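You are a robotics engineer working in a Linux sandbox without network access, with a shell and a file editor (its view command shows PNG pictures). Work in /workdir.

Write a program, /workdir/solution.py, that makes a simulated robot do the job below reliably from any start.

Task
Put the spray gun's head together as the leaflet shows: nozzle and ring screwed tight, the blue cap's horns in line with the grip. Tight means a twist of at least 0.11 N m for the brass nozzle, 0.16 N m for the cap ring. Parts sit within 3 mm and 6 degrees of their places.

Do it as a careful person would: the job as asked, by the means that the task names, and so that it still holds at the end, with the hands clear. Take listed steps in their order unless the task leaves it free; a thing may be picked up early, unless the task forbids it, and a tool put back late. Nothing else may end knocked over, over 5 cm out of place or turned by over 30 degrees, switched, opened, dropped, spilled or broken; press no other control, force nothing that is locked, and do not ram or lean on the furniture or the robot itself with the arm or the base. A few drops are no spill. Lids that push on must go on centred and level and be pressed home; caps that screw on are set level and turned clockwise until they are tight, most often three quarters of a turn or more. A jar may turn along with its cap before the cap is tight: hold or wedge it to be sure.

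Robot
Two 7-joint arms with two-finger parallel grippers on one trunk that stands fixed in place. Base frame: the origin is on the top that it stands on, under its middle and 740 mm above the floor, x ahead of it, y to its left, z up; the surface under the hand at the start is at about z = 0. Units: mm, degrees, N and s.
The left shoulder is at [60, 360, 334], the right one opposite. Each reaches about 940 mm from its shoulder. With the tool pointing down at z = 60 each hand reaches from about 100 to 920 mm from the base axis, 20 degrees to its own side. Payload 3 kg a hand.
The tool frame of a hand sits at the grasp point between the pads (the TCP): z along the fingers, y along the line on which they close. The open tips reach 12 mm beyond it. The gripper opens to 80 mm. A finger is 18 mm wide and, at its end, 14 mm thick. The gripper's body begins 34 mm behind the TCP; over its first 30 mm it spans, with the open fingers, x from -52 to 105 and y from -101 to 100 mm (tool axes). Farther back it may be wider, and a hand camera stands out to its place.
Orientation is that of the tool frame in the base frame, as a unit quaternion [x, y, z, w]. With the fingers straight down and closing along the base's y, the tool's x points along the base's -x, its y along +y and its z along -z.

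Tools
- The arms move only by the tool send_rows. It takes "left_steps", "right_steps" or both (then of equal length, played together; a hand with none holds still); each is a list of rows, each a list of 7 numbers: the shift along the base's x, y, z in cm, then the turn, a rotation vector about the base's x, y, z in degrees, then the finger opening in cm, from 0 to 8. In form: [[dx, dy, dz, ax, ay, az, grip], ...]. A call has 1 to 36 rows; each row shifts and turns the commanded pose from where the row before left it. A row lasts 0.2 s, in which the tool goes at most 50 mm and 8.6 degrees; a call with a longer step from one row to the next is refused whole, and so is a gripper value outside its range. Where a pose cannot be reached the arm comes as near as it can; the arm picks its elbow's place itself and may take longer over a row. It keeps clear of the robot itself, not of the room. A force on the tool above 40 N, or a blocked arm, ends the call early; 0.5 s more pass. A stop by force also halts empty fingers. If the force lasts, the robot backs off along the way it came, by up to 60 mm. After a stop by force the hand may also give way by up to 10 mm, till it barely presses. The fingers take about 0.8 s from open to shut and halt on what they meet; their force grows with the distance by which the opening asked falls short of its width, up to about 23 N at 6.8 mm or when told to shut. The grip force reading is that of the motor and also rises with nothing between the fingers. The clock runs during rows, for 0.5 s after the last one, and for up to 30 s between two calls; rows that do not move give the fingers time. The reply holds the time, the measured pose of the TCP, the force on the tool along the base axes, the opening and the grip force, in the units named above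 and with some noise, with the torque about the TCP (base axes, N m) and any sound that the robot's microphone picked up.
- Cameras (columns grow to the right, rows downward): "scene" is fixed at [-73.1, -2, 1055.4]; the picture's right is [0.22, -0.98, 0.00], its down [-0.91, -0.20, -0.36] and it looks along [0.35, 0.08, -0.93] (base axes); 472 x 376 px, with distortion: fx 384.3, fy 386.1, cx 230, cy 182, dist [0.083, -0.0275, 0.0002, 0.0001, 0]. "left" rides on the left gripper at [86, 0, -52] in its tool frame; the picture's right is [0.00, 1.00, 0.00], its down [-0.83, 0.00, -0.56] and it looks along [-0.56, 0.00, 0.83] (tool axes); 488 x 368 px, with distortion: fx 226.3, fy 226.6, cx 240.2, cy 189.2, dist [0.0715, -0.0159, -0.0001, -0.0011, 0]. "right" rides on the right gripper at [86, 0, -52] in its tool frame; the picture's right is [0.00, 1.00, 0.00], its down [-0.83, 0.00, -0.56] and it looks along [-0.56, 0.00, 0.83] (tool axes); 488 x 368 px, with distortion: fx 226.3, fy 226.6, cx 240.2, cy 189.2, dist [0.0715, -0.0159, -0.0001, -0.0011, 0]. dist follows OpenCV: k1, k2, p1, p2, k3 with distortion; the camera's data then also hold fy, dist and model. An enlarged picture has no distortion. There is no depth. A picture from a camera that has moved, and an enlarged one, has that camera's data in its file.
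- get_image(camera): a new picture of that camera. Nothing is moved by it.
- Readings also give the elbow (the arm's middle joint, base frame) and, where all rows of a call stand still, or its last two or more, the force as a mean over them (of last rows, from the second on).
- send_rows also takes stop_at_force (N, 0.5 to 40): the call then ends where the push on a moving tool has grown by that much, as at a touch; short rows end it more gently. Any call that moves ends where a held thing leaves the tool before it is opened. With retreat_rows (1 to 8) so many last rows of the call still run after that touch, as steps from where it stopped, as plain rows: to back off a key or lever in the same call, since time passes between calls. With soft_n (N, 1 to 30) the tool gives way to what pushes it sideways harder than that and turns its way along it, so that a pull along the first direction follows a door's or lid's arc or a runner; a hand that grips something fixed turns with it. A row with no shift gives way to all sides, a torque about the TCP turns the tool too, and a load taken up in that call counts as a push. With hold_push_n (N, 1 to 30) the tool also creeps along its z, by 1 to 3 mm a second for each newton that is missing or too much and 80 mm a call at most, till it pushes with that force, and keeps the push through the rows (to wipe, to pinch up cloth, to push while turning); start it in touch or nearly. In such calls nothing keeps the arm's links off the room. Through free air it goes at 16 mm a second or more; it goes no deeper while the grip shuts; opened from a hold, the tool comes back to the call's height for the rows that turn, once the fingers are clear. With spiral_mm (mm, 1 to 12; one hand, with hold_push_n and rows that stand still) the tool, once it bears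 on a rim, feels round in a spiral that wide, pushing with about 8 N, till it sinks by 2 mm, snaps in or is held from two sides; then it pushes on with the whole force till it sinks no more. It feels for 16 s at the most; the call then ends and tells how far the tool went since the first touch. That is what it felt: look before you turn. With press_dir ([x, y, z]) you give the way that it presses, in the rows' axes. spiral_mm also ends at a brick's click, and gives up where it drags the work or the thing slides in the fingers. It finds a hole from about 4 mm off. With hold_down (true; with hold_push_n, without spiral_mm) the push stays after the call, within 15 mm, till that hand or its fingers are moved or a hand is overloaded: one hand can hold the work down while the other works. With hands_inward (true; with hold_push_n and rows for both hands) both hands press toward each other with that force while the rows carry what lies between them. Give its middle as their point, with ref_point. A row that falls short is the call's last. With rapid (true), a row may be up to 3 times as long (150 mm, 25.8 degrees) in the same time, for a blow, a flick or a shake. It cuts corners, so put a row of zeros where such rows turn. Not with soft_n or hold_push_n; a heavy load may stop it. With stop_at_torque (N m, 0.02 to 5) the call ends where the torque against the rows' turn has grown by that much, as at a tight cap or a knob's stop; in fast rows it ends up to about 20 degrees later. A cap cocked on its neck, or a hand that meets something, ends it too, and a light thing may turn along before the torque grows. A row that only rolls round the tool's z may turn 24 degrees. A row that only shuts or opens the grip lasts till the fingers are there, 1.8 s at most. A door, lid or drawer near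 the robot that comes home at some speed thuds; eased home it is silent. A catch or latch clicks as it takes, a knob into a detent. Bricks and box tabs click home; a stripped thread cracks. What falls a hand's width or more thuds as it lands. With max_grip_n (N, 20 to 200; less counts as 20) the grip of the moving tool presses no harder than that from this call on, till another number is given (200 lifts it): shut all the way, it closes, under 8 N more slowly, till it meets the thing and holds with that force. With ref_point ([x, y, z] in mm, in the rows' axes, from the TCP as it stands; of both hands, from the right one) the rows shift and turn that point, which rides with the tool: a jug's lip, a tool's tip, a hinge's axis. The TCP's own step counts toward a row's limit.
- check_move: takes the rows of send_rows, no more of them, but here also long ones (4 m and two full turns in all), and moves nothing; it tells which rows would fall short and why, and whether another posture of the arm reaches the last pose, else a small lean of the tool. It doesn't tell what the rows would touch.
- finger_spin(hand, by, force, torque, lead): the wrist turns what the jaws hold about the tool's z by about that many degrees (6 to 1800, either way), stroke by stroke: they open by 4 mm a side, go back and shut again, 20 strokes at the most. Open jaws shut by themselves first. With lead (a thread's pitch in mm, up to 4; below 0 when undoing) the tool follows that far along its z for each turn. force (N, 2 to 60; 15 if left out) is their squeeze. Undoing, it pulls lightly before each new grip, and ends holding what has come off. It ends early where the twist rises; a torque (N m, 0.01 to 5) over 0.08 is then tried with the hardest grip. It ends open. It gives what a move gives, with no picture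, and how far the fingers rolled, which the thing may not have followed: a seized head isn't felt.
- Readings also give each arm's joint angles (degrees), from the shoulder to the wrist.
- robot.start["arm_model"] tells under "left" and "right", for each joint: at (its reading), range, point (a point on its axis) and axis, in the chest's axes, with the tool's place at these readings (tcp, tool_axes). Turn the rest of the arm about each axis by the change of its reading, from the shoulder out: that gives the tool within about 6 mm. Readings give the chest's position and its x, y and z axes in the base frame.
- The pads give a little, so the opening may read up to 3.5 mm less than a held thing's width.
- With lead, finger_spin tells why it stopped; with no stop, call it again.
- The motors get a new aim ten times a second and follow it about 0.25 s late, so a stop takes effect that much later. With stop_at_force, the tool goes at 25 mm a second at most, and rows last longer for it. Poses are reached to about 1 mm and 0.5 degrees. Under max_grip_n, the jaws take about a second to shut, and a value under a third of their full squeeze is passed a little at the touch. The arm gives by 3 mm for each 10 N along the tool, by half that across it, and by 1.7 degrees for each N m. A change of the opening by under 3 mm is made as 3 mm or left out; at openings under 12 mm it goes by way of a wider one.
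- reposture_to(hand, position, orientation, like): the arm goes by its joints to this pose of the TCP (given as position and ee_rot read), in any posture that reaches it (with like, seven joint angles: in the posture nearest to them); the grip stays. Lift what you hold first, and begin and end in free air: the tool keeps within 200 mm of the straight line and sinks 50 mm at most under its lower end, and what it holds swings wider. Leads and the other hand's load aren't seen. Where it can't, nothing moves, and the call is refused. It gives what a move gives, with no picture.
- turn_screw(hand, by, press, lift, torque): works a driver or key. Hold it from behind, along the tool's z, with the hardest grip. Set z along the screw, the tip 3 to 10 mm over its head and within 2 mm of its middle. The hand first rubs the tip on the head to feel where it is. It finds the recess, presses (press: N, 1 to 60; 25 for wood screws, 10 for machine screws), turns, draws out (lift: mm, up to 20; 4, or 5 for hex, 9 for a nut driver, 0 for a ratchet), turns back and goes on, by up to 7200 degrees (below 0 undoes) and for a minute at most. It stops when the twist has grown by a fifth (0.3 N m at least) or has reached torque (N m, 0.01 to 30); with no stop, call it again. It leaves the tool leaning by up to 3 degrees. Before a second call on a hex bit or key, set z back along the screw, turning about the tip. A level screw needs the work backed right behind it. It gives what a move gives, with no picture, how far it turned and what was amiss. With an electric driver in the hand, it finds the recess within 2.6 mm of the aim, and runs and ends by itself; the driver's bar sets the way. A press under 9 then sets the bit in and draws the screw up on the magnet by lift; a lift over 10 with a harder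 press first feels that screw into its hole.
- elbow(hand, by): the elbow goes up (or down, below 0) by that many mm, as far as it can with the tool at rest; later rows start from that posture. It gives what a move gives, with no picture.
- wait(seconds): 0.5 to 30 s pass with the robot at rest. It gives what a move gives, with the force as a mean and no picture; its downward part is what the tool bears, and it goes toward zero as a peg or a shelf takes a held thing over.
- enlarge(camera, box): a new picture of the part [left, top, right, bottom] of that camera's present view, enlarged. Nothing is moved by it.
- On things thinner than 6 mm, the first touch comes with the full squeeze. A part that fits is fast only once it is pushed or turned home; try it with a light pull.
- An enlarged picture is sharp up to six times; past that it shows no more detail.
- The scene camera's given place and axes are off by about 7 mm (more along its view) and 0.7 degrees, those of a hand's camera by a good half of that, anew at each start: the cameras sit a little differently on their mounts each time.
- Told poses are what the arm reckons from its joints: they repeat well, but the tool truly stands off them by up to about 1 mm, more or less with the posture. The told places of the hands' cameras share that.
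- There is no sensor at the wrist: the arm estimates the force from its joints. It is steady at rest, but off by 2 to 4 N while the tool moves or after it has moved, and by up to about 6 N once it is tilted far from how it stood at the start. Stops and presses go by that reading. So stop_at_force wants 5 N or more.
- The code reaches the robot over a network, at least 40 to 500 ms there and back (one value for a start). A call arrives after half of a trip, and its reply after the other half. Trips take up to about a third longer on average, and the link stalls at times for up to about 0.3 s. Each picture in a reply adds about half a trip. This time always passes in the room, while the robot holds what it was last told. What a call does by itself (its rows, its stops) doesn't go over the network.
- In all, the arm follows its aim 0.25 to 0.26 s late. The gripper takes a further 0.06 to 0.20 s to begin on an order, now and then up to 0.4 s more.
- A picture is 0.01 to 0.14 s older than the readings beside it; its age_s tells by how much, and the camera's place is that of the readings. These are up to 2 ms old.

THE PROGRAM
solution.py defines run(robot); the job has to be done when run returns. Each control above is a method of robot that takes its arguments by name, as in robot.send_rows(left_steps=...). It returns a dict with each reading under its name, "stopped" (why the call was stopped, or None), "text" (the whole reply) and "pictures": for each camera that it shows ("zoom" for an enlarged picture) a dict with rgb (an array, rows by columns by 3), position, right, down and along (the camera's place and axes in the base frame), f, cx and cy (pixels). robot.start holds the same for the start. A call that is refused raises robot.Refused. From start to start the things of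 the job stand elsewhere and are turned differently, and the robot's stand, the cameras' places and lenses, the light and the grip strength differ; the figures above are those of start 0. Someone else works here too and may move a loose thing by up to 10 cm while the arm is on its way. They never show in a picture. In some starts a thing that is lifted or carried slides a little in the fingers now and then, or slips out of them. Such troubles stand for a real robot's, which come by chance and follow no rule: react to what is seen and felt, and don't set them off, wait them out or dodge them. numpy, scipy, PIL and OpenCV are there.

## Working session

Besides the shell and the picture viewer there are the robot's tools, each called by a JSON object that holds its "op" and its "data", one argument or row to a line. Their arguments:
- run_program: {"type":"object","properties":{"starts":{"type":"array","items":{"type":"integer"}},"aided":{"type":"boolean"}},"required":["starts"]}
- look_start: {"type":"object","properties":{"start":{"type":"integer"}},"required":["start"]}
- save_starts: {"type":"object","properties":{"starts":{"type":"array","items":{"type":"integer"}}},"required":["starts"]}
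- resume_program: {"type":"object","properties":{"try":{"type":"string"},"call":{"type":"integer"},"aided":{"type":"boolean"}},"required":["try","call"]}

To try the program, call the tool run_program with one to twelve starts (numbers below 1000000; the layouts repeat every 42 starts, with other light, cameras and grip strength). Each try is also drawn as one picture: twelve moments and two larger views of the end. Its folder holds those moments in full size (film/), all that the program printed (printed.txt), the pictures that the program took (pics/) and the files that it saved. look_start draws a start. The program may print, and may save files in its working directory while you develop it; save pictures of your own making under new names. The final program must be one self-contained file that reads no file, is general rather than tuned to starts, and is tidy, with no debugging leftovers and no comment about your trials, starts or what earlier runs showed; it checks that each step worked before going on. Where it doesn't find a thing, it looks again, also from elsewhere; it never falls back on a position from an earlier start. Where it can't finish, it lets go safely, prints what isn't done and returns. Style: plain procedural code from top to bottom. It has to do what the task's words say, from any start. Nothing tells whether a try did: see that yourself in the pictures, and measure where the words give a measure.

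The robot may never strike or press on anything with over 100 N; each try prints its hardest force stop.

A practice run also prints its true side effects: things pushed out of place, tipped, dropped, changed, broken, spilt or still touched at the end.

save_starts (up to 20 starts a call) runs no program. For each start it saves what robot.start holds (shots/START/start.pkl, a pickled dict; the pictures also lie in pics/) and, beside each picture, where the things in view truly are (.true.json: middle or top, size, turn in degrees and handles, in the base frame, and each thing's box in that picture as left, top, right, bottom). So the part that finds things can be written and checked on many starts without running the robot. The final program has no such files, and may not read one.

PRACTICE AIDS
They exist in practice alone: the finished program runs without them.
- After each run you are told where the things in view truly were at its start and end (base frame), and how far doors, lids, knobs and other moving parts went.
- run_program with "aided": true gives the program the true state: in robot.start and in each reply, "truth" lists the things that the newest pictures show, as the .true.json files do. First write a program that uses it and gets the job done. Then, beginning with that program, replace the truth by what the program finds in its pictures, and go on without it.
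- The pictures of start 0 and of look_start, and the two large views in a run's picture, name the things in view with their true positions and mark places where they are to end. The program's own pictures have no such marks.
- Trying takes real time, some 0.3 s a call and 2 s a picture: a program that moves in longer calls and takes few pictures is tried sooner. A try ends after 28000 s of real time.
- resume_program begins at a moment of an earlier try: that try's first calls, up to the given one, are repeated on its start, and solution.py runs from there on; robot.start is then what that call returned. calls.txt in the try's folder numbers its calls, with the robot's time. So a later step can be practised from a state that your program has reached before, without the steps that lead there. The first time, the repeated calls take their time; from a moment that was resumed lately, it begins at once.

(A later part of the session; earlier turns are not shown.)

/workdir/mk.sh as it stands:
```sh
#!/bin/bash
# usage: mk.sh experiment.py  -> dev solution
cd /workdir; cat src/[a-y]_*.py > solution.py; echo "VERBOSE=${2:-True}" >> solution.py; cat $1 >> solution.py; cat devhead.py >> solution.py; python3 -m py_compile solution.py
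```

```bash
cd /workdir && cat src/g_job.py; cat e0.py devhead.py
```

```text
# ---------------------------------------------------------------- taking a part up and putting it down

def approach(w, name):
    """Bring an open hand near the part and look at it from there; returns the hand and its grip."""
    for _ in range(4):
        option = take_option(w, plan_pick(w, name, w.parts[name]))
        if not option:
            raise Setback("no hand gets at it")
        if not look_closely(w, option.hand, name):
            w.failures.append((option.hand, option.pose))
            raise Setback("it is not where it was seen")
        position, rotation = tool_pose(w, option.hand)
        grips = [(grip.cost + 0.15 * swung, k, grip) for k, grip in enumerate(find_grips(w, name, w.parts[name], option.grip.family))
                 for swung in [np.linalg.norm(rotvec(grip.pose[1] @ rotation.T))]
                 if swung < 14 and np.linalg.norm(stand_off(grip.pose)[0] - position) < 22 and grip.cost < option.grip.cost + 3]
        for _, _, grip in sorted(grips)[:5]:
            if within_reach(w, option.hand, [stand_off(grip.pose), grip.pose]):
                return option.hand, grip
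        if grips:
            w.failures.append((option.hand, option.pose))
    w.failures.append((option.hand, option.pose))
    raise Setback("it looks different from each side")


def look_at_held(w, hand, name, also=()):
    """Check that the hand still has the part; returns its pose in the tool (None if unclear) and the view."""
    if not holding(w, hand):
        raise Setback("it has left the fingers")
    view = close_view(w, hand, [middle_of(name, compose(tool_pose(w, hand), w.held[hand])), *also], SHAPES[name].radius + 12)
    held, shifted_in_grip = find_held(view, name, w.held[hand])
    if held and shifted_in_grip:
        w.held[hand] = held
    return held, view


def close_on(w, hand, name, pose, least, most):
    """Shut the fingers on the part at this pose, and tell by their opening whether they have it; note how."""
    if not least < set_grip(w, hand, 0) < most:
        set_grip(w, hand, most + 10)
        return False
    held = compose(inverse(tool_pose(w, hand)), pose)
    axis = held[1][:, 2]
    square = EY * np.sign(axis[1]) if abs(axis[1]) > 0.7 else axis * [1, 0, 1]
    rotation = swing(axis, square) @ held[1] if angle(axis, square) < 14 else held[1]
    origin = middle_of(name, held) - rotation[:, 2] * SHAPES[name].height / 2
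    across = (origin + SHAPES[name].hull @ rotation.T)[:, 1]
    w.held[hand] = origin - EY * (across.min() + across.max()) / 2, rotation
    return True


def take_up(w, name):
    """Pick the loose part up; returns the hand, and whether it can take the part to the gun as it holds it."""
    hand, grip = approach(w, name)
    print('GRIP', name, hand, grip.family is seating_grips, grip.family.__name__, grip.pose[0], grip.pose[1][:, 2], grip.pose[1][:, 1], compose(inverse(grip.pose), w.parts[name])[0], round(grip.cost, 1))  #DBG
    if abs(w.grip[hand] - grip.opening) > 3:
        set_grip(w, hand, grip.opening)
    if slide_to(w, hand, stand_off(grip.pose)):
        slide_to(w, hand, grip.pose, step=8, stop_at_force=12)
    widths = (4, grip.width + 4) if grip.family is carrying_grips else (grip.width - 4, grip.width + 2)
    if np.linalg.norm(tool_pose(w, hand)[0] - grip.pose[0]) > 2.5 or not close_on(w, hand, name, w.parts[name], *widths):
        w.failures.append((hand, grip.pose))
        slide_to(w, hand, stand_off(grip.pose), stop_at_force=20)
        raise Setback("the fingers did not get round it")
    forget(w, name)
    send(w, hand, [(EZ * LIFT, STILL[1])] + [(-grip.pose[1][:, 2] * STAND_OFF / 3, STILL[1])] * 3 + [STILL])
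    held, _ = look_at_held(w, hand, name)
    return hand, bool(held) and angle(held[1][:, 2], -EZ) < 14 and grip.family is seating_grips


def set_down(w, hand, name):
    """Put the held part down where it is easy to take, upright if the grip allows it."""
    width = width_of(w, hand)
    option = take_option(w, plan_set_down(w, hand, name, w.held[hand], width))
    if not option:
        raise Setback("there is no place to set it down")
    position, rotation = option.pose
    held = look_at_held(w, hand, name)[0] or w.held[hand]
    lowest = min(((held[0] + SHAPES[name].hull @ held[1].T) @ rotation[2]).min() - 0.3,
                 -RELEASE_HEIGHTS[angle(RELEASE_UPS, rotation[2]).argmin()])
    slide_to(w, hand, (np.r_[position[:2], ground_level(w, position, 0) - lowest], rotation), step=8, stop_at_force=7)
    w.parts[name] = compose(tool_pose(w, hand), held)
    print('DOWN', name, w.parts[name][0], tilt_of(w.parts[name]))  #DBG
    set_grip(w, hand, width + 15)
    act(w, "wait", seconds=0.5)
    slide(w, hand, EZ * STAND_OFF, rest=1)
    if not look_closely(w, hand, name):
        forget(w, name)


# ---------------------------------------------------------------- working at the head

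# How far over a part's lower face the TCP stands to turn it on the head.
TURNING_HEIGHT = {"seal": 12.5, "nozzle": 14.5, "baffle": 12.5, "cap": 24.0, "ring": 21.0}
# The threads: their pitch, and in N m the twist that ends the running down and that of the last pull.
THREADS = {"nozzle": SimpleNamespace(pitch=1.0, snug=0.13, tight=0.18), "ring": SimpleNamespace(pitch=1.5, snug=0.19, tight=0.27)}
ROOM_TO_ROLL = (0, -40, 0, 40, 0)
EMPTY_GRIP = 12 * EZ, DOWN


def over_head(w, held, level, yaw):
    """The tool pose that has the held part on the head's axis, at this level and turned by yaw."""
    return compose(compose(w.gun, (EZ * level, turn(EZ * yaw))), inverse(held))


def head_options(w, hand, held, level, yaws, rolls=ROOM_TO_ROLL, costs=0.0):
    """Arm options for bringing a held part down the head's axis, with room to roll the hand there."""
    return reach_options(w, hand, [[over_head(w, held, w.stack_top + 40, yaw)]
                                   + [over_head(w, held, level, yaw + roll) for roll in rolls] for yaw in yaws], costs)


def choose_fitters(w):
    """Note which hands can work at the head, each with what it costs over the better one."""
    costs = {hand: option.cost for hand in HANDS for option in head_options(w, hand, EMPTY_GRIP, 0, range(0, 360, 30))[:1]}
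    if not costs:
        raise Trouble("no hand gets to the gun's head")
    w.fitters = {hand: (cost - min(costs.values())) / 2 for hand, cost in costs.items()}


def near_head(w, hand):
    offset = tool_pose(w, hand)[0] - w.gun[0]
    return np.hypot(*offset[:2]) < 30 and offset[2] < 130


def hand_over_head(w, name, anew=False):
    """Have an open hand stand straight over the head; returns it."""
    hand = next((hand for hand in HANDS if near_head(w, hand)), None)
    if anew or not hand:
        options = [option for hand in w.fitters for option in head_options(w, hand, EMPTY_GRIP, 0, range(0, 360, 30))]
        option = take_option(w, options)
        if not option:
            raise Setback("no hand gets to the head")
        hand = option.hand
    if abs(w.grip[hand] - 2 * GRIP_ZONES[name][0] - 11) > 3:
        set_grip(w, hand, 2 * GRIP_ZONES[name][0] + 11)
    position, rotation = tool_pose(w, hand)
    height = w.gun[0][2] + w.stack_top + 22
    if position[2] < height - 8:
        slide(w, hand, EZ * (height - position[2]), rest=1)
    pose = np.r_[w.gun[0][:2], height], swing(rotation[:, 2], -EZ) @ rotation
    if np.linalg.norm(pose[0] - tool_pose(w, hand)[0]) > 8 or angle(rotation[:, 2], -EZ) > 1.5:
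        slide_to(w, hand, pose, rest=1)
    return hand


def level_of(w, name):
    return w.seated[name][0][2]


def sits_well(w, name):
    pose = w.seated[name]
    return HOME[name] - 2.2 < pose[0][2] < SET_ON[name] + 2.2 and np.hypot(*pose[0][:2]) < 2.2 and tilt_of(pose) < 5


def note_seated(w, name, pose):
    """Note the part's pose on the head, or with no pose that it is off."""
    w.seated.pop(name, None)
    if pose:
        w.seated[name] = pose
    w.stack_top = max([27.0] + [level_of(w, part) + SHAPES[part].height for part in w.seated])
    w.stack_radius = max([6.0] + [SHAPES[part].radius for part in w.seated])


def look_at_head(w, name):
    """See with an open hand whether and how the part sits on the head, from another side too if need be."""
    for anew in (False, True):
        hand = hand_over_head(w, name, anew)
        view = close_view(w, hand, [w.gun[0] - 10 * EZ, w.gun[0] + EZ * (w.stack_top + 5)], 26)
        pose = find_head(w, view, but=name) and find_on_gun(w, view, name)
        if pose:
            break
        w.failures.append((hand, (w.gun[0] + EMPTY_GRIP[0], tool_pose(w, hand)[1])))
    note_seated(w, name, pose)
    if pose and sits_well(w, name):
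        straight = swing(pose[1][:, 2], EZ) @ pose[1]
        note_seated(w, name, (EZ * (pose[0][2] if name in THREADS else HOME[name]), straight))
    return bool(pose)


def line_up(w, hand, name, yaw):
    """Bring the held part just over the head by sight; returns its pose in the tool, or None if that fails at this yaw."""
    for _ in range(4):
        held, view = look_at_held(w, hand, name, [w.gun[0]])
        if not held or angle(held[1][:, 2], -EZ) > 16:
            raise Setback("it sits askew in the fingers")
        if not find_head(w, view, (SHAPES[name], compose(view.tool, held))):
            break
        aim = over_head(w, held, w.stack_top + 4, yaw)
        near = np.linalg.norm(aim[0] - tool_pose(w, hand)[0]) < 3
        if not slide_to(w, hand, aim, step=12, rest=1):
            break
        if near:
            return held
    return None


def lower_on(w, hand, name, held, yaw, search_width):
    """Lower the lined-up part onto the head, feeling round for its way if it bears on a rim; tells whether it went on."""
    def level():
        print('LEVEL', name, local(compose(tool_pose(w, hand), held)[0], w.gun))  #DBG
        return local(compose(tool_pose(w, hand), held)[0], w.gun)[2]

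    entered = max(SET_ON[name] + 1.2, ENTRY[name] - 6)
    slide_to(w, hand, over_head(w, held, SET_ON[name] - 1.5, yaw), step=4, stop_at_force=6)
    if level() > entered:
        send(w, hand, [STILL] * 4, hold_push_n=5, spiral_mm=search_width)
    if level() > entered:
        slide(w, hand, EZ * (w.stack_top + 8 - level()), step=12, rest=1)
        return False
    return True


def set_on(w, hand, name):
    """Take the held part to the gun, lower it onto the head and let go."""
    yaws, yaw = np.arange(0, 360, 20), None
    rolls, costs = ((0,), 10.0 * (yaws % 180 > 0)) if name == "cap" else (ROOM_TO_ROLL, 0.0)
    for search_width in (2, 3, 3, 4):
        if yaw is None:
            option = take_option(w, head_options(w, hand, w.held[hand], SET_ON[name], yaws, rolls, costs))
            if not option:
                raise Setback("the hand does not get it to the gun")
            yaw = yaws[option.index]
        held = line_up(w, hand, name, yaw)
        if not held:
            w.failures.append((hand, option.pose))
            yaw = None
        elif lower_on(w, hand, name, held, yaw, search_width):
            set_grip(w, hand, width_of(w, hand) + 11)
            note_seated(w, name, (EZ * SET_ON[name], np.eye(3)))
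            return
    raise Setback("it does not go on")


def reach_round(w, name):
    """Lower an open hand round the part on the head; returns the hand."""
    hand = hand_over_head(w, name)
    middle = middle_of(name, compose(w.gun, w.seated[name]))
    goal = middle + EZ * (TURNING_HEIGHT[name] - SHAPES[name].height / 2), tool_pose(w, hand)[1]
    slide_to(w, hand, (np.r_[goal[0][:2], tool_pose(w, hand)[0][2]], goal[1]))
    slide_to(w, hand, goal, step=8, stop_at_force=10)
    if tool_pose(w, hand)[0][2] > goal[0][2] + 2.5:
        raise Setback("the fingers do not get round it on the head")
    return hand


def take_off(w, name):
    """Lift a part that sits badly off the head again; returns the hand."""
    hand = reach_round(w, name)
    width = 2 * GRIP_ZONES[name][0]
    if not close_on(w, hand, name, compose(w.gun, w.seated[name]), width - 4, width + 2):
        rise(w, hand, 70)
        park(w, hand)
        note_seated(w, name, None)
        raise Setback("the fingers do not get hold of it on the head")
    level = level_of(w, name)
    note_seated(w, name, None)
    slide(w, hand, EZ * (w.stack_top + 25 - level), step=8, rest=1, stop_at_force=20)
    return hand


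def spin(w, name, by, torque):
    """Turn a threaded part and look at it afterwards; tells whether the twist rose to the torque."""
    hand = reach_round(w, name)
    act(w, "finger_spin", hand=hand, by=by, force=15, torque=torque, lead=float(np.sign(by)) * THREADS[name].pitch)
    twisted = "twist" in (w.reading["stopped"] or "")
    w.aim[hand] = tool_pose(w, hand)[0]
    set_grip(w, hand, 2 * GRIP_ZONES[name][0] + 11)
    if not look_at_head(w, name):
        raise Setback("it is no longer on the head")
    w.robot.tr(name)  #DBG
    return twisted


def screw_tight(w, name):
    """Run the part down its thread till it is home and the twist rises, and pull it tight; tells whether that worked."""
    idle = 0
    while idle < 3:
        before = level_of(w, name)
        twisted = spin(w, name, 1800, THREADS[name].snug)
        if twisted and level_of(w, name) < HOME[name] + 1.2:
            w.robot.snap(w)  #DBG
            for _ in range(3):
                if spin(w, name, 90, THREADS[name].tight):
                    break
            return True
        idle += level_of(w, name) > before - 0.4
    return False


def unscrew(w, name):
    """Turn a threaded part back till it rises no more."""
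    for _ in range(4):
        before = level_of(w, name)
        spin(w, name, -540, 2 * THREADS[name].tight)
        if not before + 0.5 < level_of(w, name) < SET_ON[name] - 0.4:
            return


def horn_error(w):
    """By how much the cap's horns are turned out of line with the gun's grip."""
    rotation = w.seated["cap"][1]
    return (np.degrees(np.arctan2(rotation[1, 0], rotation[0, 0])) + 90) % 180 - 90


def align_horns(w):
    """Turn the cap on the head till its horns are in line with the grip; tells whether they are."""
    for _ in range(8):
        error = horn_error(w)
        print('HORN', error)  #DBG
        if abs(error) < 1.8:
            break
        hand = reach_round(w, "cap")
        set_grip(w, hand, 0)
        turned = slide_to(w, hand, (w.aim[hand], turn(-EZ * np.clip(error, -35, 35)) @ tool_pose(w, hand)[1]), rest=2)
        set_grip(w, hand, 2 * GRIP_ZONES["cap"][0] + 11)
        if not turned:
            hand_over_head(w, "cap")
            hand_over_head(w, "cap", anew=True)
        if not look_at_head(w, "cap"):
            raise Setback("the cap is no longer on the head")
    return abs(horn_error(w)) < 3.5


def tighten_ring(w):
    """Screw the ring tight with the horns in line, slackening it again if it has dragged the cap round."""
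    for _ in range(3):
        if not screw_tight(w, "ring"):
            return False
        if not look_at_head(w, "cap"):
            raise Trouble("the cap does not show under the ring")
        print('HORN', horn_error(w))  #DBG
        if abs(horn_error(w)) < 3.2:
            return True
        spin(w, "ring", -120, 2 * THREADS["ring"].tight)
        align_horns(w)
    screw_tight(w, "ring")
    raise Trouble("the horns do not stay in line with the grip")


def make_fast(w, name):
    """Do what a part needs once it is on the head; tells whether that worked."""
    if name == "nozzle":
        return screw_tight(w, name)
    if name == "cap":
        return align_horns(w)
    return name != "ring" or tighten_ring(w)


# ---------------------------------------------------------------- the job

def get_clear(w, name):
    """After a setback: lift the hands off the work and give up what is no longer known."""
    for hand in HANDS:
        if hand in w.held and not holding(w, hand):
            w.last_seen[name] = tool_pose(w, hand)[0]
            set_grip(w, hand, 2 * SHAPES[name].radius + 14)
        if near_head(w, hand):
            slide(w, hand, EZ * max(w.gun[0][2] + w.stack_top + 45 - tool_pose(w, hand)[0][2], 0), step=12, stop_at_force=20)
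    forget(w, name)


def locate(w, name):
    """Find a part whose place is not known, on the head or about the board."""
    at_head = name in w.seated or any(near_head(w, hand) for hand in HANDS)
    if not (at_head and look_at_head(w, name) or search(w, name) or look_at_head(w, name)):
        raise Trouble(f"the {name} is not to be seen")


def fit_part(w, name):
    """Get the part onto the head and make it fast, by as many changes of grip and new beginnings as that takes."""
    setbacks = []
    for _ in range(32):
        w.robot.snap(w)  #DBG
        try:
            for hand in list(w.held):
                set_down(w, hand, name)
            if name not in w.parts:
                locate(w, name)
            if name in w.seated and sits_well(w, name) and make_fast(w, name):
                return
            if name in w.seated and name in THREADS and level_of(w, name) < SET_ON[name] + 2.2:
                unscrew(w, name)
            hand, ready = (take_off(w, name), True) if name in w.seated else take_up(w, name)
            if ready:
                set_on(w, hand, name)
        except Setback as setback:
            print(f"The {name}: {setback}. Beginning again.")
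            get_clear(w, name)
            setbacks.append(str(setback))
            if setbacks.count(str(setback)) > 8:
                break
    raise Trouble(f"the {name} could not be put on")


def stand_back(w, name):
    """Put down what is still held, and take the hands away from the work."""
    for hand in HANDS:
        try:
            if holding(w, hand):
                set_down(w, hand, name)
        except Setback:
            if holding(w, hand):
                slide(w, hand, -EZ * tool_pose(w, hand)[0][2], stop_at_force=6)
        if hand in w.held or w.grip[hand] == 0:
            set_grip(w, hand, width_of(w, hand) + 12)
        if tool_pose(w, hand)[0][2] < 300:
            rise(w, hand, 60)
            park(w, hand)


def job(robot):
    w = make_world(robot)
    robot.w = w  #DBG
    to_do = list(ORDER)
    try:
        for hand in HANDS:
            calibrate_camera(w, hand)
        survey(w)
        choose_fitters(w)
        for name in ORDER:
            fit_part(w, name)
            to_do.remove(name)
        print("The head is together: nozzle and ring are tight, and the horns are in line with the grip.")
    except (Trouble, Setback, robot.Refused) as trouble:
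        print(f"Stopping: {trouble}. Not done: {', '.join(to_do)}.")
    stand_back(w, to_do[0] if to_do else None)


import pickle as _pk, time as _tm, traceback as _tb
np.set_printoptions(suppress=True,linewidth=220,precision=1)
class Spy:
    """logs calls and pictures"""
    def __init__(s,robot,verbose=True):
        s._r=robot; s.h="right"; s.start=robot.start; s.Refused=robot.Refused; s.log=[]; s.n=0; s.last=robot.start; s.tag=''; s.verbose=verbose; s.w=None; s.t0=_tm.time(); s.truth=None; s.snaps={}
    def __getattr__(s,name):
        f=getattr(s._r,name)
        def call(**kw):
            try: r=f(**kw)
            except s.Refused as e:
                print(f'  [{s.n}] REFUSED',name,str(e)[:300]); raise
            s.n+=1
            if r.get('truth'): s.truth={t['name']:t for t in r['truth']}
            if r.get('pictures'):
                for c,p in r['pictures'].items():
                    w=s.w
                    s.log.append(dict(n=s.n,tag=s.tag,camera=kw.get('camera'),pic=p,state={k:v for k,v in s.last.items() if k not in('pictures','text','truth')},truth=r.get('truth'),
                        mount=w and dict(w.mount),told_mount=w and dict(w.told_mount),gun=w and w.gun,board=w and w.board,leaflet=w and w.leaflet,parts=w and dict(w.parts),seated=w and dict(w.seated),held=w and dict(w.held),stack=w and (w.stack_top,w.stack_radius),by=_tb.extract_stack()[-4].name))
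            elif 't' in r:
                s.last=r
                h=kw.get('hand') or ('left' if 'left_steps' in kw else 'right' if 'right_steps' in kw else getattr(s,'h','right')); s.h=h
                ex=[l for l in r['text'].split('\n') if not l.startswith(('t:','left_','right_','chest','left joints','right joints','head pan'))]
                if s.verbose or ex or r['stopped']:
                    o={k:v for k,v in kw.items() if k not in('left_steps','right_steps','hand','position','orientation','like')}
                    dq=f" dq{np.abs(np.array(r[h+'_joint angles'])-kw['like']).max():.0f}" if 'like' in kw else ''
                    print(f"  [{s.n}] {r['t']} {name[:6]} {h[0]} {o or ''} p{r[h+'_position']} F{r[h+'_contact_force']} T{r[h+'_wrist_torque']} w{r[h+'_width']}/{r[h+'_finger_force']} q{np.round(r[h+'_joint angles']).astype(int).tolist()}{dq}",r['stopped'] or '',ex or '')
            return r
        return call
    def snap(s,w):
        d={k:v for k,v in vars(w).items() if k not in('robot','reading','lens')}; d['reading']={k:v for k,v in w.reading.items() if k not in('pictures','truth','arm_model')}
        d['lens']={c:{**{k:v for k,v in p.items() if k!='rgb'},'size':p['rgb'].shape} for c,p in w.lens.items()}
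        s.snaps[s.n]=_pk.dumps(d); print('SNAP',s.n,s.last['t'])
    def restore(s,blob,n):
        import base64,zlib
        w=SimpleNamespace(robot=s,**_pk.loads(zlib.decompress(base64.b64decode(blob)))); s.w=w; s.n=n
        for p in w.lens.values(): p['rgb']=np.zeros(p['size'],np.uint8)
        act(w,'wait',seconds=.5)
        return w
    def save(s):
        _pk.dump(dict(start=s.start,log=s.log,snaps=s.snaps),open('log.pkl','wb')); print('calls',s.n,'pics',len(s.log),'real',round(_tm.time()-s.t0),'cpu',round(_tm.process_time()))
    def tr(s,*names):
        for n,t in (s.truth or {}).items():
            if any(k in n for k in names): print('     TRUTH',n,t['centre'],'yaw',t['yaw'],'tilt',t['tilt'],t['foot_top_z'])
def run(robot):
    import sys
    spy=Spy(robot,True); out=sys.stdout
    if not VERBOSE: sys.stdout=open('dbg.txt','w',buffering=1)
    try: job(spy)
    except Exception:
        _tb.print_exc(file=sys.stdout); print(_tb.format_exc().split('\n')[-2][:200],file=out)
    finally: spy.save(); sys.stdout=out
```

```bash
cd /workdir && cp -r src src_037 && ./mk.sh e0.py False
```

```text
(no output)
```

{"op": "run_program", "data": {
  "starts": [126,127,129,146,148,150,112,113,114,115,116,117],
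  "aided": true
}}

```text
start 126: the program ran to its end; ended at 650 s after 276 calls; force stops 0; side effects: none; picture: runs/037_start126/film.png
truly, at the start (base frame, mm): nozzle seal middle [126.0, 202.0, 5.0], turned 111.0 degrees; air baffle middle [347.0, 354.0, 14.0], turned -132.0 degrees; air cap middle [349.0, -98.0, 27.0], turned -94.0 degrees; brass nozzle middle [257.0, -148.0, 18.0], turned -125.0 degrees; cap ring middle [121.0, -20.0, 11.0], turned 41.0 degrees; spray gun leaflet middle [537.0, 7.0, 133.0], turned -94.0 degrees; spray gun middle [260.0, 113.0, 93.0], turned -90.0 degrees
truly, at the end (base frame, mm): nozzle seal middle [260.0, 95.0, 153.0], turned 58.0 degrees; air baffle middle [260.0, 95.0, 154.0], turned 157.0 degrees; air cap middle [259.0, 94.0, 176.0], turned -90.0 degrees; brass nozzle middle [260.0, 95.0, 170.0], turned 149.0 degrees; cap ring middle [260.0, 95.0, 154.0], turned 82.0 degrees

start 127: the program ran to its end; ended at 526 s after 216 calls; force stops 0; side effects: none; picture: runs/037_start127/film.png
truly, at the start (base frame, mm): nozzle seal middle [162.0, 167.0, 5.0], turned -140.0 degrees; air baffle middle [227.0, 272.0, 14.0], turned -13.0 degrees; air cap middle [360.0, -210.0, 27.0], turned 84.0 degrees; brass nozzle middle [204.0, -85.0, 10.0], turned 95.0 degrees; cap ring middle [394.0, -293.0, 16.0], turned -145.0 degrees; spray gun leaflet middle [588.0, -115.0, 133.0], turned -91.0 degrees; spray gun middle [310.0, 13.0, 93.0], turned -90.0 degrees
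truly, at the end (base frame, mm): nozzle seal middle [310.0, -5.0, 153.0], turned 159.0 degrees; air baffle middle [310.0, -5.0, 154.0], turned -4.0 degrees; air cap middle [309.0, -5.0, 176.0], turned 89.0 degrees; brass nozzle middle [310.0, -5.0, 170.0], turned -172.0 degrees; cap ring middle [310.0, -5.0, 154.0], turned 9.0 degrees

start 129: the program ran to its end; ended at 681 s after 255 calls; force stops 0; side effects: none; picture: runs/037_start129/film.png
truly, at the start (base frame, mm): nozzle seal middle [153.0, 203.0, 5.0], turned 72.0 degrees; air baffle middle [340.0, 246.0, 14.0], turned -116.0 degrees; air cap middle [152.0, -29.0, 23.0], turned 26.0 degrees; brass nozzle middle [240.0, -252.0, 9.0], turned 55.0 degrees; cap ring middle [292.0, -244.0, 16.0], turned 93.0 degrees; spray gun leaflet middle [529.0, 87.0, 133.0], turned -87.0 degrees; spray gun middle [260.0, 63.0, 93.0], turned -90.0 degrees
truly, at the end (base frame, mm): nozzle seal middle [260.0, 46.0, 153.0], turned 36.0 degrees; air baffle middle [260.0, 46.0, 154.0], turned -81.0 degrees; air cap middle [259.0, 46.0, 176.0], turned 90.0 degrees; brass nozzle middle [260.0, 46.0, 170.0], turned -101.0 degrees; cap ring middle [260.0, 46.0, 154.0], turned 106.0 degrees

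start 146: the program ran to its end; ended at 590 s after 239 calls; force stops 0; side effects: none; picture: runs/037_start146/film.png
truly, at the start (base frame, mm): nozzle seal middle [171.0, 152.0, 5.0], turned 144.0 degrees; air baffle middle [228.0, 235.0, 14.0], turned -110.0 degrees; air cap middle [225.0, -184.0, 27.0], turned -53.0 degrees; brass nozzle middle [224.0, -271.0, 18.0], turned -159.0 degrees; cap ring middle [302.0, -298.0, 16.0], turned -156.0 degrees; spray gun leaflet middle [571.0, 50.0, 133.0], turned -87.0 degrees; spray gun middle [310.0, 13.0, 93.0], turned -90.0 degrees; spray gun work board middle [330.0, 0.0, 5.0], turned -90.0 degrees
truly, at the end (base frame, mm): air cap middle [310.0, -4.0, 176.0], turned -88.0 degrees; brass nozzle middle [310.0, -5.0, 170.0], turned -35.0 degrees; cap ring middle [310.0, -5.0, 154.0], turned 170.0 degrees

start 148: the program ran to its end; ended at 499 s after 198 calls; force stops 0; side effects: none; picture: runs/037_start148/film.png
truly, at the start (base frame, mm): nozzle seal middle [141.0, 135.0, 5.0], turned -104.0 degrees; air baffle middle [448.0, 137.0, 13.0], turned -87.0 degrees; air cap middle [414.0, -103.0, 27.0], turned -110.0 degrees; brass nozzle middle [212.0, -51.0, 18.0], turned -89.0 degrees; cap ring middle [403.0, -242.0, 20.0], turned 77.0 degrees; spray gun leaflet middle [604.0, 4.0, 133.0], turned -83.0 degrees
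truly, at the end (base frame, mm): air baffle middle [311.0, -6.0, 154.0], turned 72.0 degrees; air cap middle [310.0, -5.0, 176.0], turned -88.0 degrees; brass nozzle middle [310.0, -5.0, 170.0], turned -71.0 degrees; cap ring middle [310.0, -5.0, 154.0], turned 77.0 degrees

start 150: the program ran to its end; ended at 907 s after 387 calls; force stops 0; side effects: none; picture: runs/037_start150/film.png
truly, at the start (base frame, mm): nozzle seal middle [157.0, -198.0, 9.0], turned 91.0 degrees; air baffle middle [221.0, -64.0, 11.0], turned -117.0 degrees; air cap middle [364.0, -541.0, 27.0], turned 34.0 degrees; brass nozzle middle [346.0, -309.0, 18.0], turned -155.0 degrees; cap ring middle [282.0, -642.0, 17.0], turned 18.0 degrees; spray gun leaflet middle [561.0, -347.0, 133.0], turned -89.0 degrees; spray gun middle [260.0, -337.0, 93.0], turned -90.0 degrees; spray gun work board middle [280.0, -350.0, 5.0], turned -90.0 degrees
truly, at the end (base frame, mm): nozzle seal middle [260.0, -355.0, 153.0], turned -51.0 degrees; air baffle middle [260.0, -355.0, 154.0], turned 88.0 degrees; air cap middle [260.0, -355.0, 176.0], turned -92.0 degrees; brass nozzle middle [260.0, -355.0, 170.0], turned 6.0 degrees; cap ring middle [260.0, -355.0, 154.0], turned -56.0 degrees

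start 112: the program ran to its end; ended at 774 s after 319 calls; force stops 1, the hardest at 40 N; side effects: none; picture: runs/037_start112/film.png
truly, at the start (base frame, mm): nozzle seal middle [195.0, 143.0, 5.0], turned -70.0 degrees; air baffle middle [351.0, 324.0, 14.0], turned 113.0 degrees; air cap middle [405.0, 135.0, 27.0], turned 33.0 degrees; brass nozzle middle [203.0, 16.0, 9.0], turned 172.0 degrees; cap ring middle [399.0, -235.0, 19.0], turned 160.0 degrees; spray gun leaflet middle [580.0, 23.0, 133.0], turned -87.0 degrees; spray gun middle [310.0, 63.0, 93.0], turned -90.0 degrees
truly, at the end (base frame, mm): nozzle seal middle [310.0, 45.0, 153.0], turned 147.0 degrees; air baffle middle [311.0, 45.0, 154.0], turned 129.0 degrees; air cap middle [310.0, 44.0, 176.0], turned -89.0 degrees; brass nozzle middle [311.0, 45.0, 170.0], turned -90.0 degrees; cap ring middle [311.0, 45.0, 154.0], turned -119.0 degrees

start 113: the program ran to its end; ended at 562 s after 243 calls; force stops 0; side effects: none; picture: runs/037_start113/film.png
truly, at the start (base frame, mm): nozzle seal middle [75.0, 189.0, 5.0], turned -156.0 degrees; air baffle middle [258.0, 231.0, 14.0], turned 0.0 degrees; air cap middle [383.0, 171.0, 27.0], turned -51.0 degrees; brass nozzle middle [164.0, -209.0, 18.0], turned -113.0 degrees; cap ring middle [292.0, -153.0, 20.0], turned 61.0 degrees; spray gun leaflet middle [539.0, 95.0, 133.0], turned -86.0 degrees; spray gun middle [260.0, 63.0, 93.0], turned -90.0 degrees; spray gun work board middle [280.0, 50.0, 5.0], turned -90.0 degrees
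truly, at the end (base frame, mm): air cap middle [261.0, 45.0, 176.0], turned 91.0 degrees; brass nozzle middle [260.0, 45.0, 170.0], turned -100.0 degrees; cap ring middle [260.0, 45.0, 154.0], turned 131.0 degrees

start 114: the program ran to its end; ended at 613 s after 254 calls; force stops 0; side effects: none; picture: runs/037_start114/film.png
truly, at the start (base frame, mm): nozzle seal middle [191.0, 217.0, 5.0], turned -21.0 degrees; air baffle middle [442.0, 241.0, 14.0], turned -155.0 degrees; air cap middle [262.0, -237.0, 27.0], turned -150.0 degrees; brass nozzle middle [202.0, -274.0, 9.0], turned -15.0 degrees; cap ring middle [331.0, -285.0, 18.0], turned -167.0 degrees; spray gun leaflet middle [606.0, -51.0, 133.0], turned -91.0 degrees; spray gun middle [310.0, 13.0, 93.0], turned -90.0 degrees; spray gun work board middle [330.0, 0.0, 5.0], turned -90.0 degrees
truly, at the end (base frame, mm): nozzle seal middle [310.0, -5.0, 153.0], turned 0.0 degrees; air baffle middle [310.0, -4.0, 154.0], turned -134.0 degrees; air cap middle [310.0, -5.0, 176.0], turned -89.0 degrees; brass nozzle middle [310.0, -5.0, 170.0], turned -73.0 degrees; cap ring middle [310.0, -5.0, 154.0], turned -154.0 degrees

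start 115: the program ran to its end; ended at 196 s after 102 calls; force stops 0; side effects: none; picture: runs/037_start115/film.png
truly, at the start (base frame, mm): nozzle seal middle [159.0, 213.0, 10.0], turned 27.0 degrees; air baffle middle [155.0, 77.0, 10.0], turned -36.0 degrees; air cap middle [257.0, -208.0, 27.0], turned -25.0 degrees; brass nozzle middle [198.0, -148.0, 18.0], turned 35.0 degrees; cap ring middle [219.0, -274.0, 20.0], turned 116.0 degrees; spray gun leaflet middle [531.0, -10.0, 133.0], turned -85.0 degrees
truly, at the end (base frame, mm): nozzle seal middle [260.0, -5.0, 154.0], turned -12.0 degrees; air baffle middle [155.0, 77.0, 10.0], turned -36.0 degrees; air cap middle [257.0, -208.0, 27.0], turned -25.0 degrees; brass nozzle middle [339.0, -197.0, 18.0], turned 24.0 degrees; cap ring middle [219.0, -274.0, 20.0], turned 116.0 degrees

start 116: the program ran to its end; ended at 639 s after 277 calls; force stops 0; side effects: none; picture: runs/037_start116/film.png
truly, at the start (base frame, mm): nozzle seal middle [228.0, 329.0, 14.0], turned -109.0 degrees; air baffle middle [209.0, 165.0, 11.0], turned 141.0 degrees; air cap middle [384.0, -134.0, 27.0], turned 175.0 degrees; brass nozzle middle [333.0, -92.0, 18.0], turned 24.0 degrees; cap ring middle [202.0, 14.0, 16.0], turned -134.0 degrees; spray gun leaflet middle [588.0, 39.0, 133.0], turned -95.0 degrees
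truly, at the end (base frame, mm): nozzle seal middle [309.0, 95.0, 153.0], turned -108.0 degrees; air baffle middle [309.0, 95.0, 154.0], turned -1.0 degrees; air cap middle [309.0, 96.0, 176.0], turned 90.0 degrees; brass nozzle middle [309.0, 95.0, 170.0], turned -177.0 degrees; cap ring middle [309.0, 95.0, 154.0], turned 158.0 degrees

start 117: the program ran to its end; ended at 507 s after 208 calls; force stops 0; side effects: none; picture: runs/037_start117/film.png
truly, at the start (base frame, mm): nozzle seal middle [206.0, 198.0, 9.0], turned -90.0 degrees; air baffle middle [301.0, 374.0, 14.0], turned 48.0 degrees; air cap middle [255.0, -53.0, 27.0], turned 97.0 degrees; brass nozzle middle [233.0, 16.0, 18.0], turned -115.0 degrees; cap ring middle [221.0, -157.0, 20.0], turned -128.0 degrees; spray gun leaflet middle [607.0, 47.0, 133.0], turned -87.0 degrees; spray gun middle [310.0, 113.0, 93.0], turned -90.0 degrees; spray gun work board middle [330.0, 100.0, 5.0], turned -90.0 degrees
truly, at the end (base frame, mm): air baffle middle [310.0, 94.0, 154.0], turned -22.0 degrees; air cap middle [310.0, 94.0, 176.0], turned 89.0 degrees; brass nozzle middle [310.0, 95.0, 170.0], turned 122.0 degrees; cap ring middle [310.0, 95.0, 154.0], turned -128.0 degrees
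```

```bash
cd /workdir && python3 sm.py 037; echo; grep -v "^  \[" runs/037_start115/dbg.txt | cut -c1-250 | tail -40
```

```text
112: seaR [29  dq7 stopped (right hand): the held thing left the tool; the commanded pose is now the measured one ['heard: t] <30 The seal: it has slipped out of the fingers> seaR* !!45 <47 The seal: the fingers did not get round it> seaR* <78 The seal: it is not where it was seen> seaR nozR* [128  dq2 stopped (right hand): the held thing left the tool; the commanded pose is now the measured one ['stops so] <129 The nozzle: it has slipped out of the fingers> nozR* nozR* (163 refused left [-70 -32 0 137 0 75 -40] own [268 229] 2290 partner [-20 -51] -510) (164 refused left [-70 -33 -0 134 -0 79 -40] own [283 237] 2370 partner [-21 -52] -520) (165 NOROUTE) nozR @ s1050 s63t s90 s90 s90 bafR @ capR h13.2 h0.6 rinR s1072t s2t h-0.3 OK
113: seaR @ nozL* nozL* nozL s1082t s2t bafR @ capR [159  dq120 stopped (right hand): the held thing left the tool; the commanded pose is now the measured one ['heard:] <160 The cap: it has slipped out of the fingers> capR h-17.1 h0.8 rinL @ s960 s106t s1t h1.2 OK
114: seaR @ nozL* nozL* [75 dq14 stopped (left hand): the held thing left the tool; the commanded pose is now the measured one ['stopped (] <76 The nozzle: it has slipped out of the fingers> nozL* nozL* nozL s940 s129t s90 s52t bafR @ capL h0.3 rinL s1062t s2t h0.1 OK
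115: seaR* seaR @ nozL* nozL* <94 The nozzle: there is no place to set it down> <94 The nozzle: there is no place to set it down> <94 The nozzle: there is no place to set it down> <94 The nozzle: there is no place to set it down> <94 The nozzle: there is no place to set it down> <94 The nozzle: there is no place to set it down> <94 The nozzle: there is no place to set it down> <94 The nozzle: there is no place to set it down> <94 The nozzle: there is no place to set it down> <94 Stopping: the nozzle could not be put on. Not done: nozzle, baffle, cap, ring.>
116: seaR* <28 The seal: the fingers did not get round it> seaR @ nozL* [88 03] dq65 stopped (left hand): the held thing left the tool; the commanded pose is now the measured one ['stopp] <89 The nozzle: it has slipped out of the fingers> nozL* [108 05] dq30 stopped (left hand): the held thing left the tool; the commanded pose is now the measured one ['stopp] <109 The nozzle: it has slipped out of the fingers> nozL* nozL* nozL s1061t s59t bafR capR h-1.0 rinR s1000 s64t s2t h-1.3 OK
117: seaR* seaR @ nozR* nozR @ s1088t s2t bafR @ capL h0.5 rinL s1061t s1t h-1.7 OK
126: seaR @ nozL* [55 1] stopped in row 5 (left hand): the held thing left the tool; the commanded pose is now the measured one ['st] <56 The nozzle: it has slipped out of the fingers> nozL* nozL* nozL @ s1010 s109t s90 s90 s90 bafR @ capR h-17.7 h0.2 rinL* rinL @ s1010 s42t s1t h-0.6 OK
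127: seaR @ <51 The nozzle: it is not where it was seen> nozL* nozL @ s1000 s115t s2t bafR @ capL @ h-2.2 h-0.6 rinR s1045t s1t h-2.3 OK
129: seaR* seaR @ nozL* <79 The nozzle: the fingers did not get round it> nozL* nozL* nozL @ s1098t s2t bafR @ capL h1.1 rinL s970 s87t s1t h0.2 OK
146: <23 The seal: it is not where it was seen> seaR @ nozL* nozL* nozL @ s1082t s22t bafR @ capL @ @ h-0.9 rinL @ s960 s89t s2t h0.9 OK
148: seaR nozR* nozR s1078t s1t bafR* [107  stopped in row 4 (right hand): the held thing left the tool; the commanded pose is now the measured one ['sto] <108 The baffle: it has slipped out of the fingers> bafR @ capR @ h1.6 rinL s1062t s1t h1.1 OK
150: seaL* seaL @ nozL* [76 ] stopped in row 5 (left hand): the held thing left the tool; the commanded pose is now the measured one ['sto] <77 The nozzle: it has slipped out of the fingers> nozR* nozR* nozR* [136 42] dq1 stopped (right hand): the held thing left the tool; the commanded pose is now the measured one ['stopp] <137 The nozzle: it has slipped out of the fingers> nozR* nozL @ s990 s65t s46t bafL [218  dq9 stopped (left hand): the held thing left the tool; the commanded pose is now the measured one ['stopped (] <219 The baffle: it has slipped out of the fingers> bafL @ capR* capL @ h39.0 h4.2 h-1.3 rinR* rinL s810 s263t s1t h-0.4 OK

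LEVEL seal [-1.  -0.5  7.8]
SNAP 59 85.3
   head [259.2  -4.9 149. ] [-0.3 -0.   0.1] 0.75
   on gun seal [-0.1 -0.2  0.4] [ 0.  -0.2 -0. ] 0.69 0.02
SNAP 61 86.5
   recognise nozzle [ 197.6 -148.3   18.8] 90 [68. 95. 99.]
   board [-1.  0.] [1.]
   CHECK {'stopped': None, 'text': 'every row is in reach', 'every row is in reach': '', 'pictures': {}}
GRIP nozzle left False carrying_grips [ 196.1 -149.4   29. ] [-0.1  0.2 -1. ] [-0.3  0.9  0.2] [ 2.4  9.4 12.5] 13.6
   held nozzle [ 2.9  9.4 12.4] | [ 3.   9.4 12.8] ax[-19.9 -52.4] y-23 0.74 | [ 1.1  9.3 14.3] ax[-20.5 -52.4] y-23 0.78
SNAP 77 129.5
   held nozzle [ 2.9  9.4 12.4] | [ 3.2  9.4 12.7] ax[-19.8 -52.3] y-24 0.81 | [ 3.   9.4 12.8] ax[-19.6 -52.4] y-23 0.81
DOWN nozzle [ 325.1 -170.5   19.2] 87.35683725034795
   recognise nozzle [ 332.2 -181.3   18.4] 90 [71. 93. 99.]
   board [0. 0.] [0.]
   recognise nozzle [ 330.8 -182.    17.8] 93 [77. 95. 99.]
   board [0. 0.] [0.]
   CHECK {'stopped': None, 'text': 'every row is in reach', 'every row is in reach': '', 'pictures': {}}
GRIP nozzle left False turning_grips [ 329.7 -179.6   24.6] [-0.1  0.3 -0.9] [-0.9 -0.4 -0. ] [-6.5  0.   9.1] 3.6
   held nozzle [-6.7 -0.   8.9] | [-6.7  0.   9.2] ax[54.2 -0. ] y-179 0.70 | [-6.4  0.1 11.6] ax[48.1  0. ] y-179 0.76
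SNAP 95 176.2
The nozzle: there is no place to set it down. Beginning again.
SNAP 95 176.2
The nozzle: there is no place to set it down. Beginning again.
SNAP 95 176.2
The nozzle: there is no place to set it down. Beginning again.
SNAP 95 176.2
The nozzle: there is no place to set it down. Beginning again.
SNAP 95 176.2
The nozzle: there is no place to set it down. Beginning again.
SNAP 95 176.2
The nozzle: there is no place to set it down. Beginning again.
SNAP 95 176.2
The nozzle: there is no place to set it down. Beginning again.
SNAP 95 176.2
The nozzle: there is no place to set it down. Beginning again.
SNAP 95 176.2
The nozzle: there is no place to set it down. Beginning again.
Stopping: the nozzle could not be put on. Not done: nozzle, baffle, cap, ring.
calls 102 pics 29 real 374 cpu 69
```

```bash
cd /workdir && cat t34.py t35.py lib.py | head -120
```

```text
from t8 import *
for run,n in (('036_start100',81),('036_start101',79),('036_start103',56),('036_start105',124),('036_start109',148),('036_start104',119),('035_start58',65),('036_start106',0),('036_start107',0)):
    d=pickle.load(open(f'runs/{run}/log.pkl','rb'))
    if not n: n=[k for k in d['snaps'] if pickle.loads(d['snaps'][k])['held']][0]
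    w=loadw(run,n); hand=list(w.held)[0]; name=next(x for x in ORDER if x not in w.seated); t=time.time()
    opts=sorted(plan_set_down(w,hand,name,w.held[hand],width_of(w,hand)),key=lambda o:o.cost); print('==',run,hand,tool_pose(w,hand)[0],len(opts),'%.1fs'%(time.time()-t))
    for o in opts[:3]:
        r=joint_route(w,hand,o.joints,riding_balls(w,hand),0)
        print('  %.1f'%o.cost,o.pose[0].round(),o.joints.round(),r and tool_poses(w.arms[hand],joint_motions(w.arms[hand],np.array(r)))[0].round().tolist())
from t8 import *
def world(run):
    start,log=loadlog(run); l=[l for l in log if l['gun']][0]
    w=SimpleNamespace(robot=None,reading=l['state'],arms={h:make_arm(start,h) for h in HANDS},board=l['board'],gun=l['gun'],leaflet=l['leaflet'],stack_top=27.,stack_radius=6.,parts={},seated={},held={},failures=[],fitters={},mount=l['mount'])
    return w
if __name__=='__main__':
  for run in ('036_start108','029_start24'):
    w=world(run); print(run,'gun',w.gun[0],rotvec(w.gun[1]),'board',w.board[0],'leaflet',w.leaflet[0],rotvec(w.leaflet[1]),'feet',[a.foot for a in w.arms.values()])
    for hand in HANDS:
        yaws=range(0,360,30)
        for rolls in (ROOM_TO_ROLL,(0,-20,0,20,0),(0,)):
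            o=head_options(w,hand,EMPTY_GRIP,0,yaws,rolls); print(hand,rolls,len(o),[(yaws[x.index],round(x.cost,1),x.joints.round().astype(int).tolist()) for x in o[:3]])
        poses=[over_head(w,EMPTY_GRIP,0,y) for y in yaws]
        j,ow,c=postures(w,hand,poses); room,own=own_slack(w,hand,j); rest,rc=rest_for(w,hand,j[:,None])
        for k in np.argsort(-np.minimum(room,own))[:8]: print('   ',yaws[ow[k]],j[k].round(),'c %.1f room %.0f own %.0f rest %.1f'%(c[k],room[k],own[k],rc[k]))
import pickle,time,glob,os
for f in sorted(glob.glob('/workdir/src/[a-y]_*.py')): exec(compile(open(f).read(),f,'exec'))
np.set_printoptions(suppress=True,linewidth=200,precision=2)
from dv import sheet
def told_pose(pic): return np.array(pic['position'],float),Rotation.from_matrix(np.array([pic['right'],pic['down'],pic['along']]).T).as_matrix()
def draw(view,items,s=1,camera=None):
    im=cv2.resize(view.rgb,None,fx=s,fy=s,interpolation=cv2.INTER_CUBIC)
    v=SimpleNamespace(**{**vars(view),'pose':camera or view.pose})
    for shape,pose in items:
        _,px,n=visible_edges(v,shape,pose,0.8)
        for p in (px+.5)*s-.5: cv2.circle(im,tuple(np.int32(p*16)),int(14),(0,255,0),-1,cv2.LINE_AA,4)
    return im
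def loadlog(run):
    d=pickle.load(open(sorted(glob.glob(f'/workdir/runs/{run}*'),key=len)[0]+'/log.pkl','rb')); return d['start'],d['log']
def logview(l,mount=None):
    told=told_pose(l['pic']); h=l['camera']
    if h not in HANDS or l['told_mount'] is None: return make_view(l['pic'],told)
    tool=compose(told,inverse(l['told_mount'][h]))
    return make_view(l['pic'],compose(tool,mount or l['mount'][h]),tool,l['state'][h+'_width'])
def resid(items,reach=0.7):
    """per rim: LSQ (dr,dz); per wall: dr"""
    rows={}
    for view,cam,shape,pose in items:
        slopes(view); v=SimpleNamespace(**{**vars(view),'pose':cam})
        P,px,n=visible_edges(v,shape,pose,0.5); sc=v.focal/np.linalg.norm(pose[0]-cam[0])
        off,q=match_edges(v,px,n,reach*sc)
        r=np.hypot(P[:,0],P[:,1]); er=P*[1,1,0]/r[:,None]
        J=lambda d:np.sum((project(v,pose[0]+(P+0.01*d)@pose[1].T)-px)*n,1)/0.01
        Jr,Jz=J(er),J(EZ)
        for i in range(len(P)):
            k=[j for j,(a,b) in enumerate(shape.rims) if abs(a-r[i])<1e-3 and abs(b-P[i,2])<1e-3]
            if k: key=('rim',*shape.rims[k[0]].round(2).tolist())
            else:
                key=('other',)
                for (r0,z0),(r1,z1) in zip(shape.outline,shape.outline[1:]):
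                    if z0<P[i,2]<z1 and abs(r0+(r1-r0)*(P[i,2]-z0)/(z1-z0)-r[i])<1e-2: key=('wall',float(r0),float(z0),float(z1),'lo' if P[i,2]<(z0+z1)/2 else 'hi')
            rows.setdefault(key,[]).append((Jr[i]/sc,Jz[i]/sc,off[i]/sc,q[i]))
    for k,a in sorted(rows.items(),key=str):
        a=np.array(a); A=a[:,:2]*([1,1] if k[0]=='rim' else [1,0]); wq=a[:,3].copy()
        for _ in range(8):
            x=np.linalg.solve((A.T*wq)@A+0.3*np.eye(2),(A.T*wq)@a[:,2]); wq=a[:,3]/(1+((a[:,2]-A@x)/.12)**2)
        print('  ',k,'dr,dz',x,'n',len(a),'q %.2f'%a[:,3].mean(),'inl %.2f'%wq.mean())
def loadw(run,n):
    d=pickle.load(open(sorted(glob.glob(f'/workdir/runs/{run}*'),key=len)[0]+'/log.pkl','rb'))
    w=SimpleNamespace(robot=None,**pickle.loads(d['snaps'][n]))
    for p in w.lens.values(): p['rgb']=np.zeros(p['size'],np.uint8)
    if not hasattr(w,'reading'): w.reading=[l for l in d['log'] if l['n']<=n][-1]['state']
    return w
```

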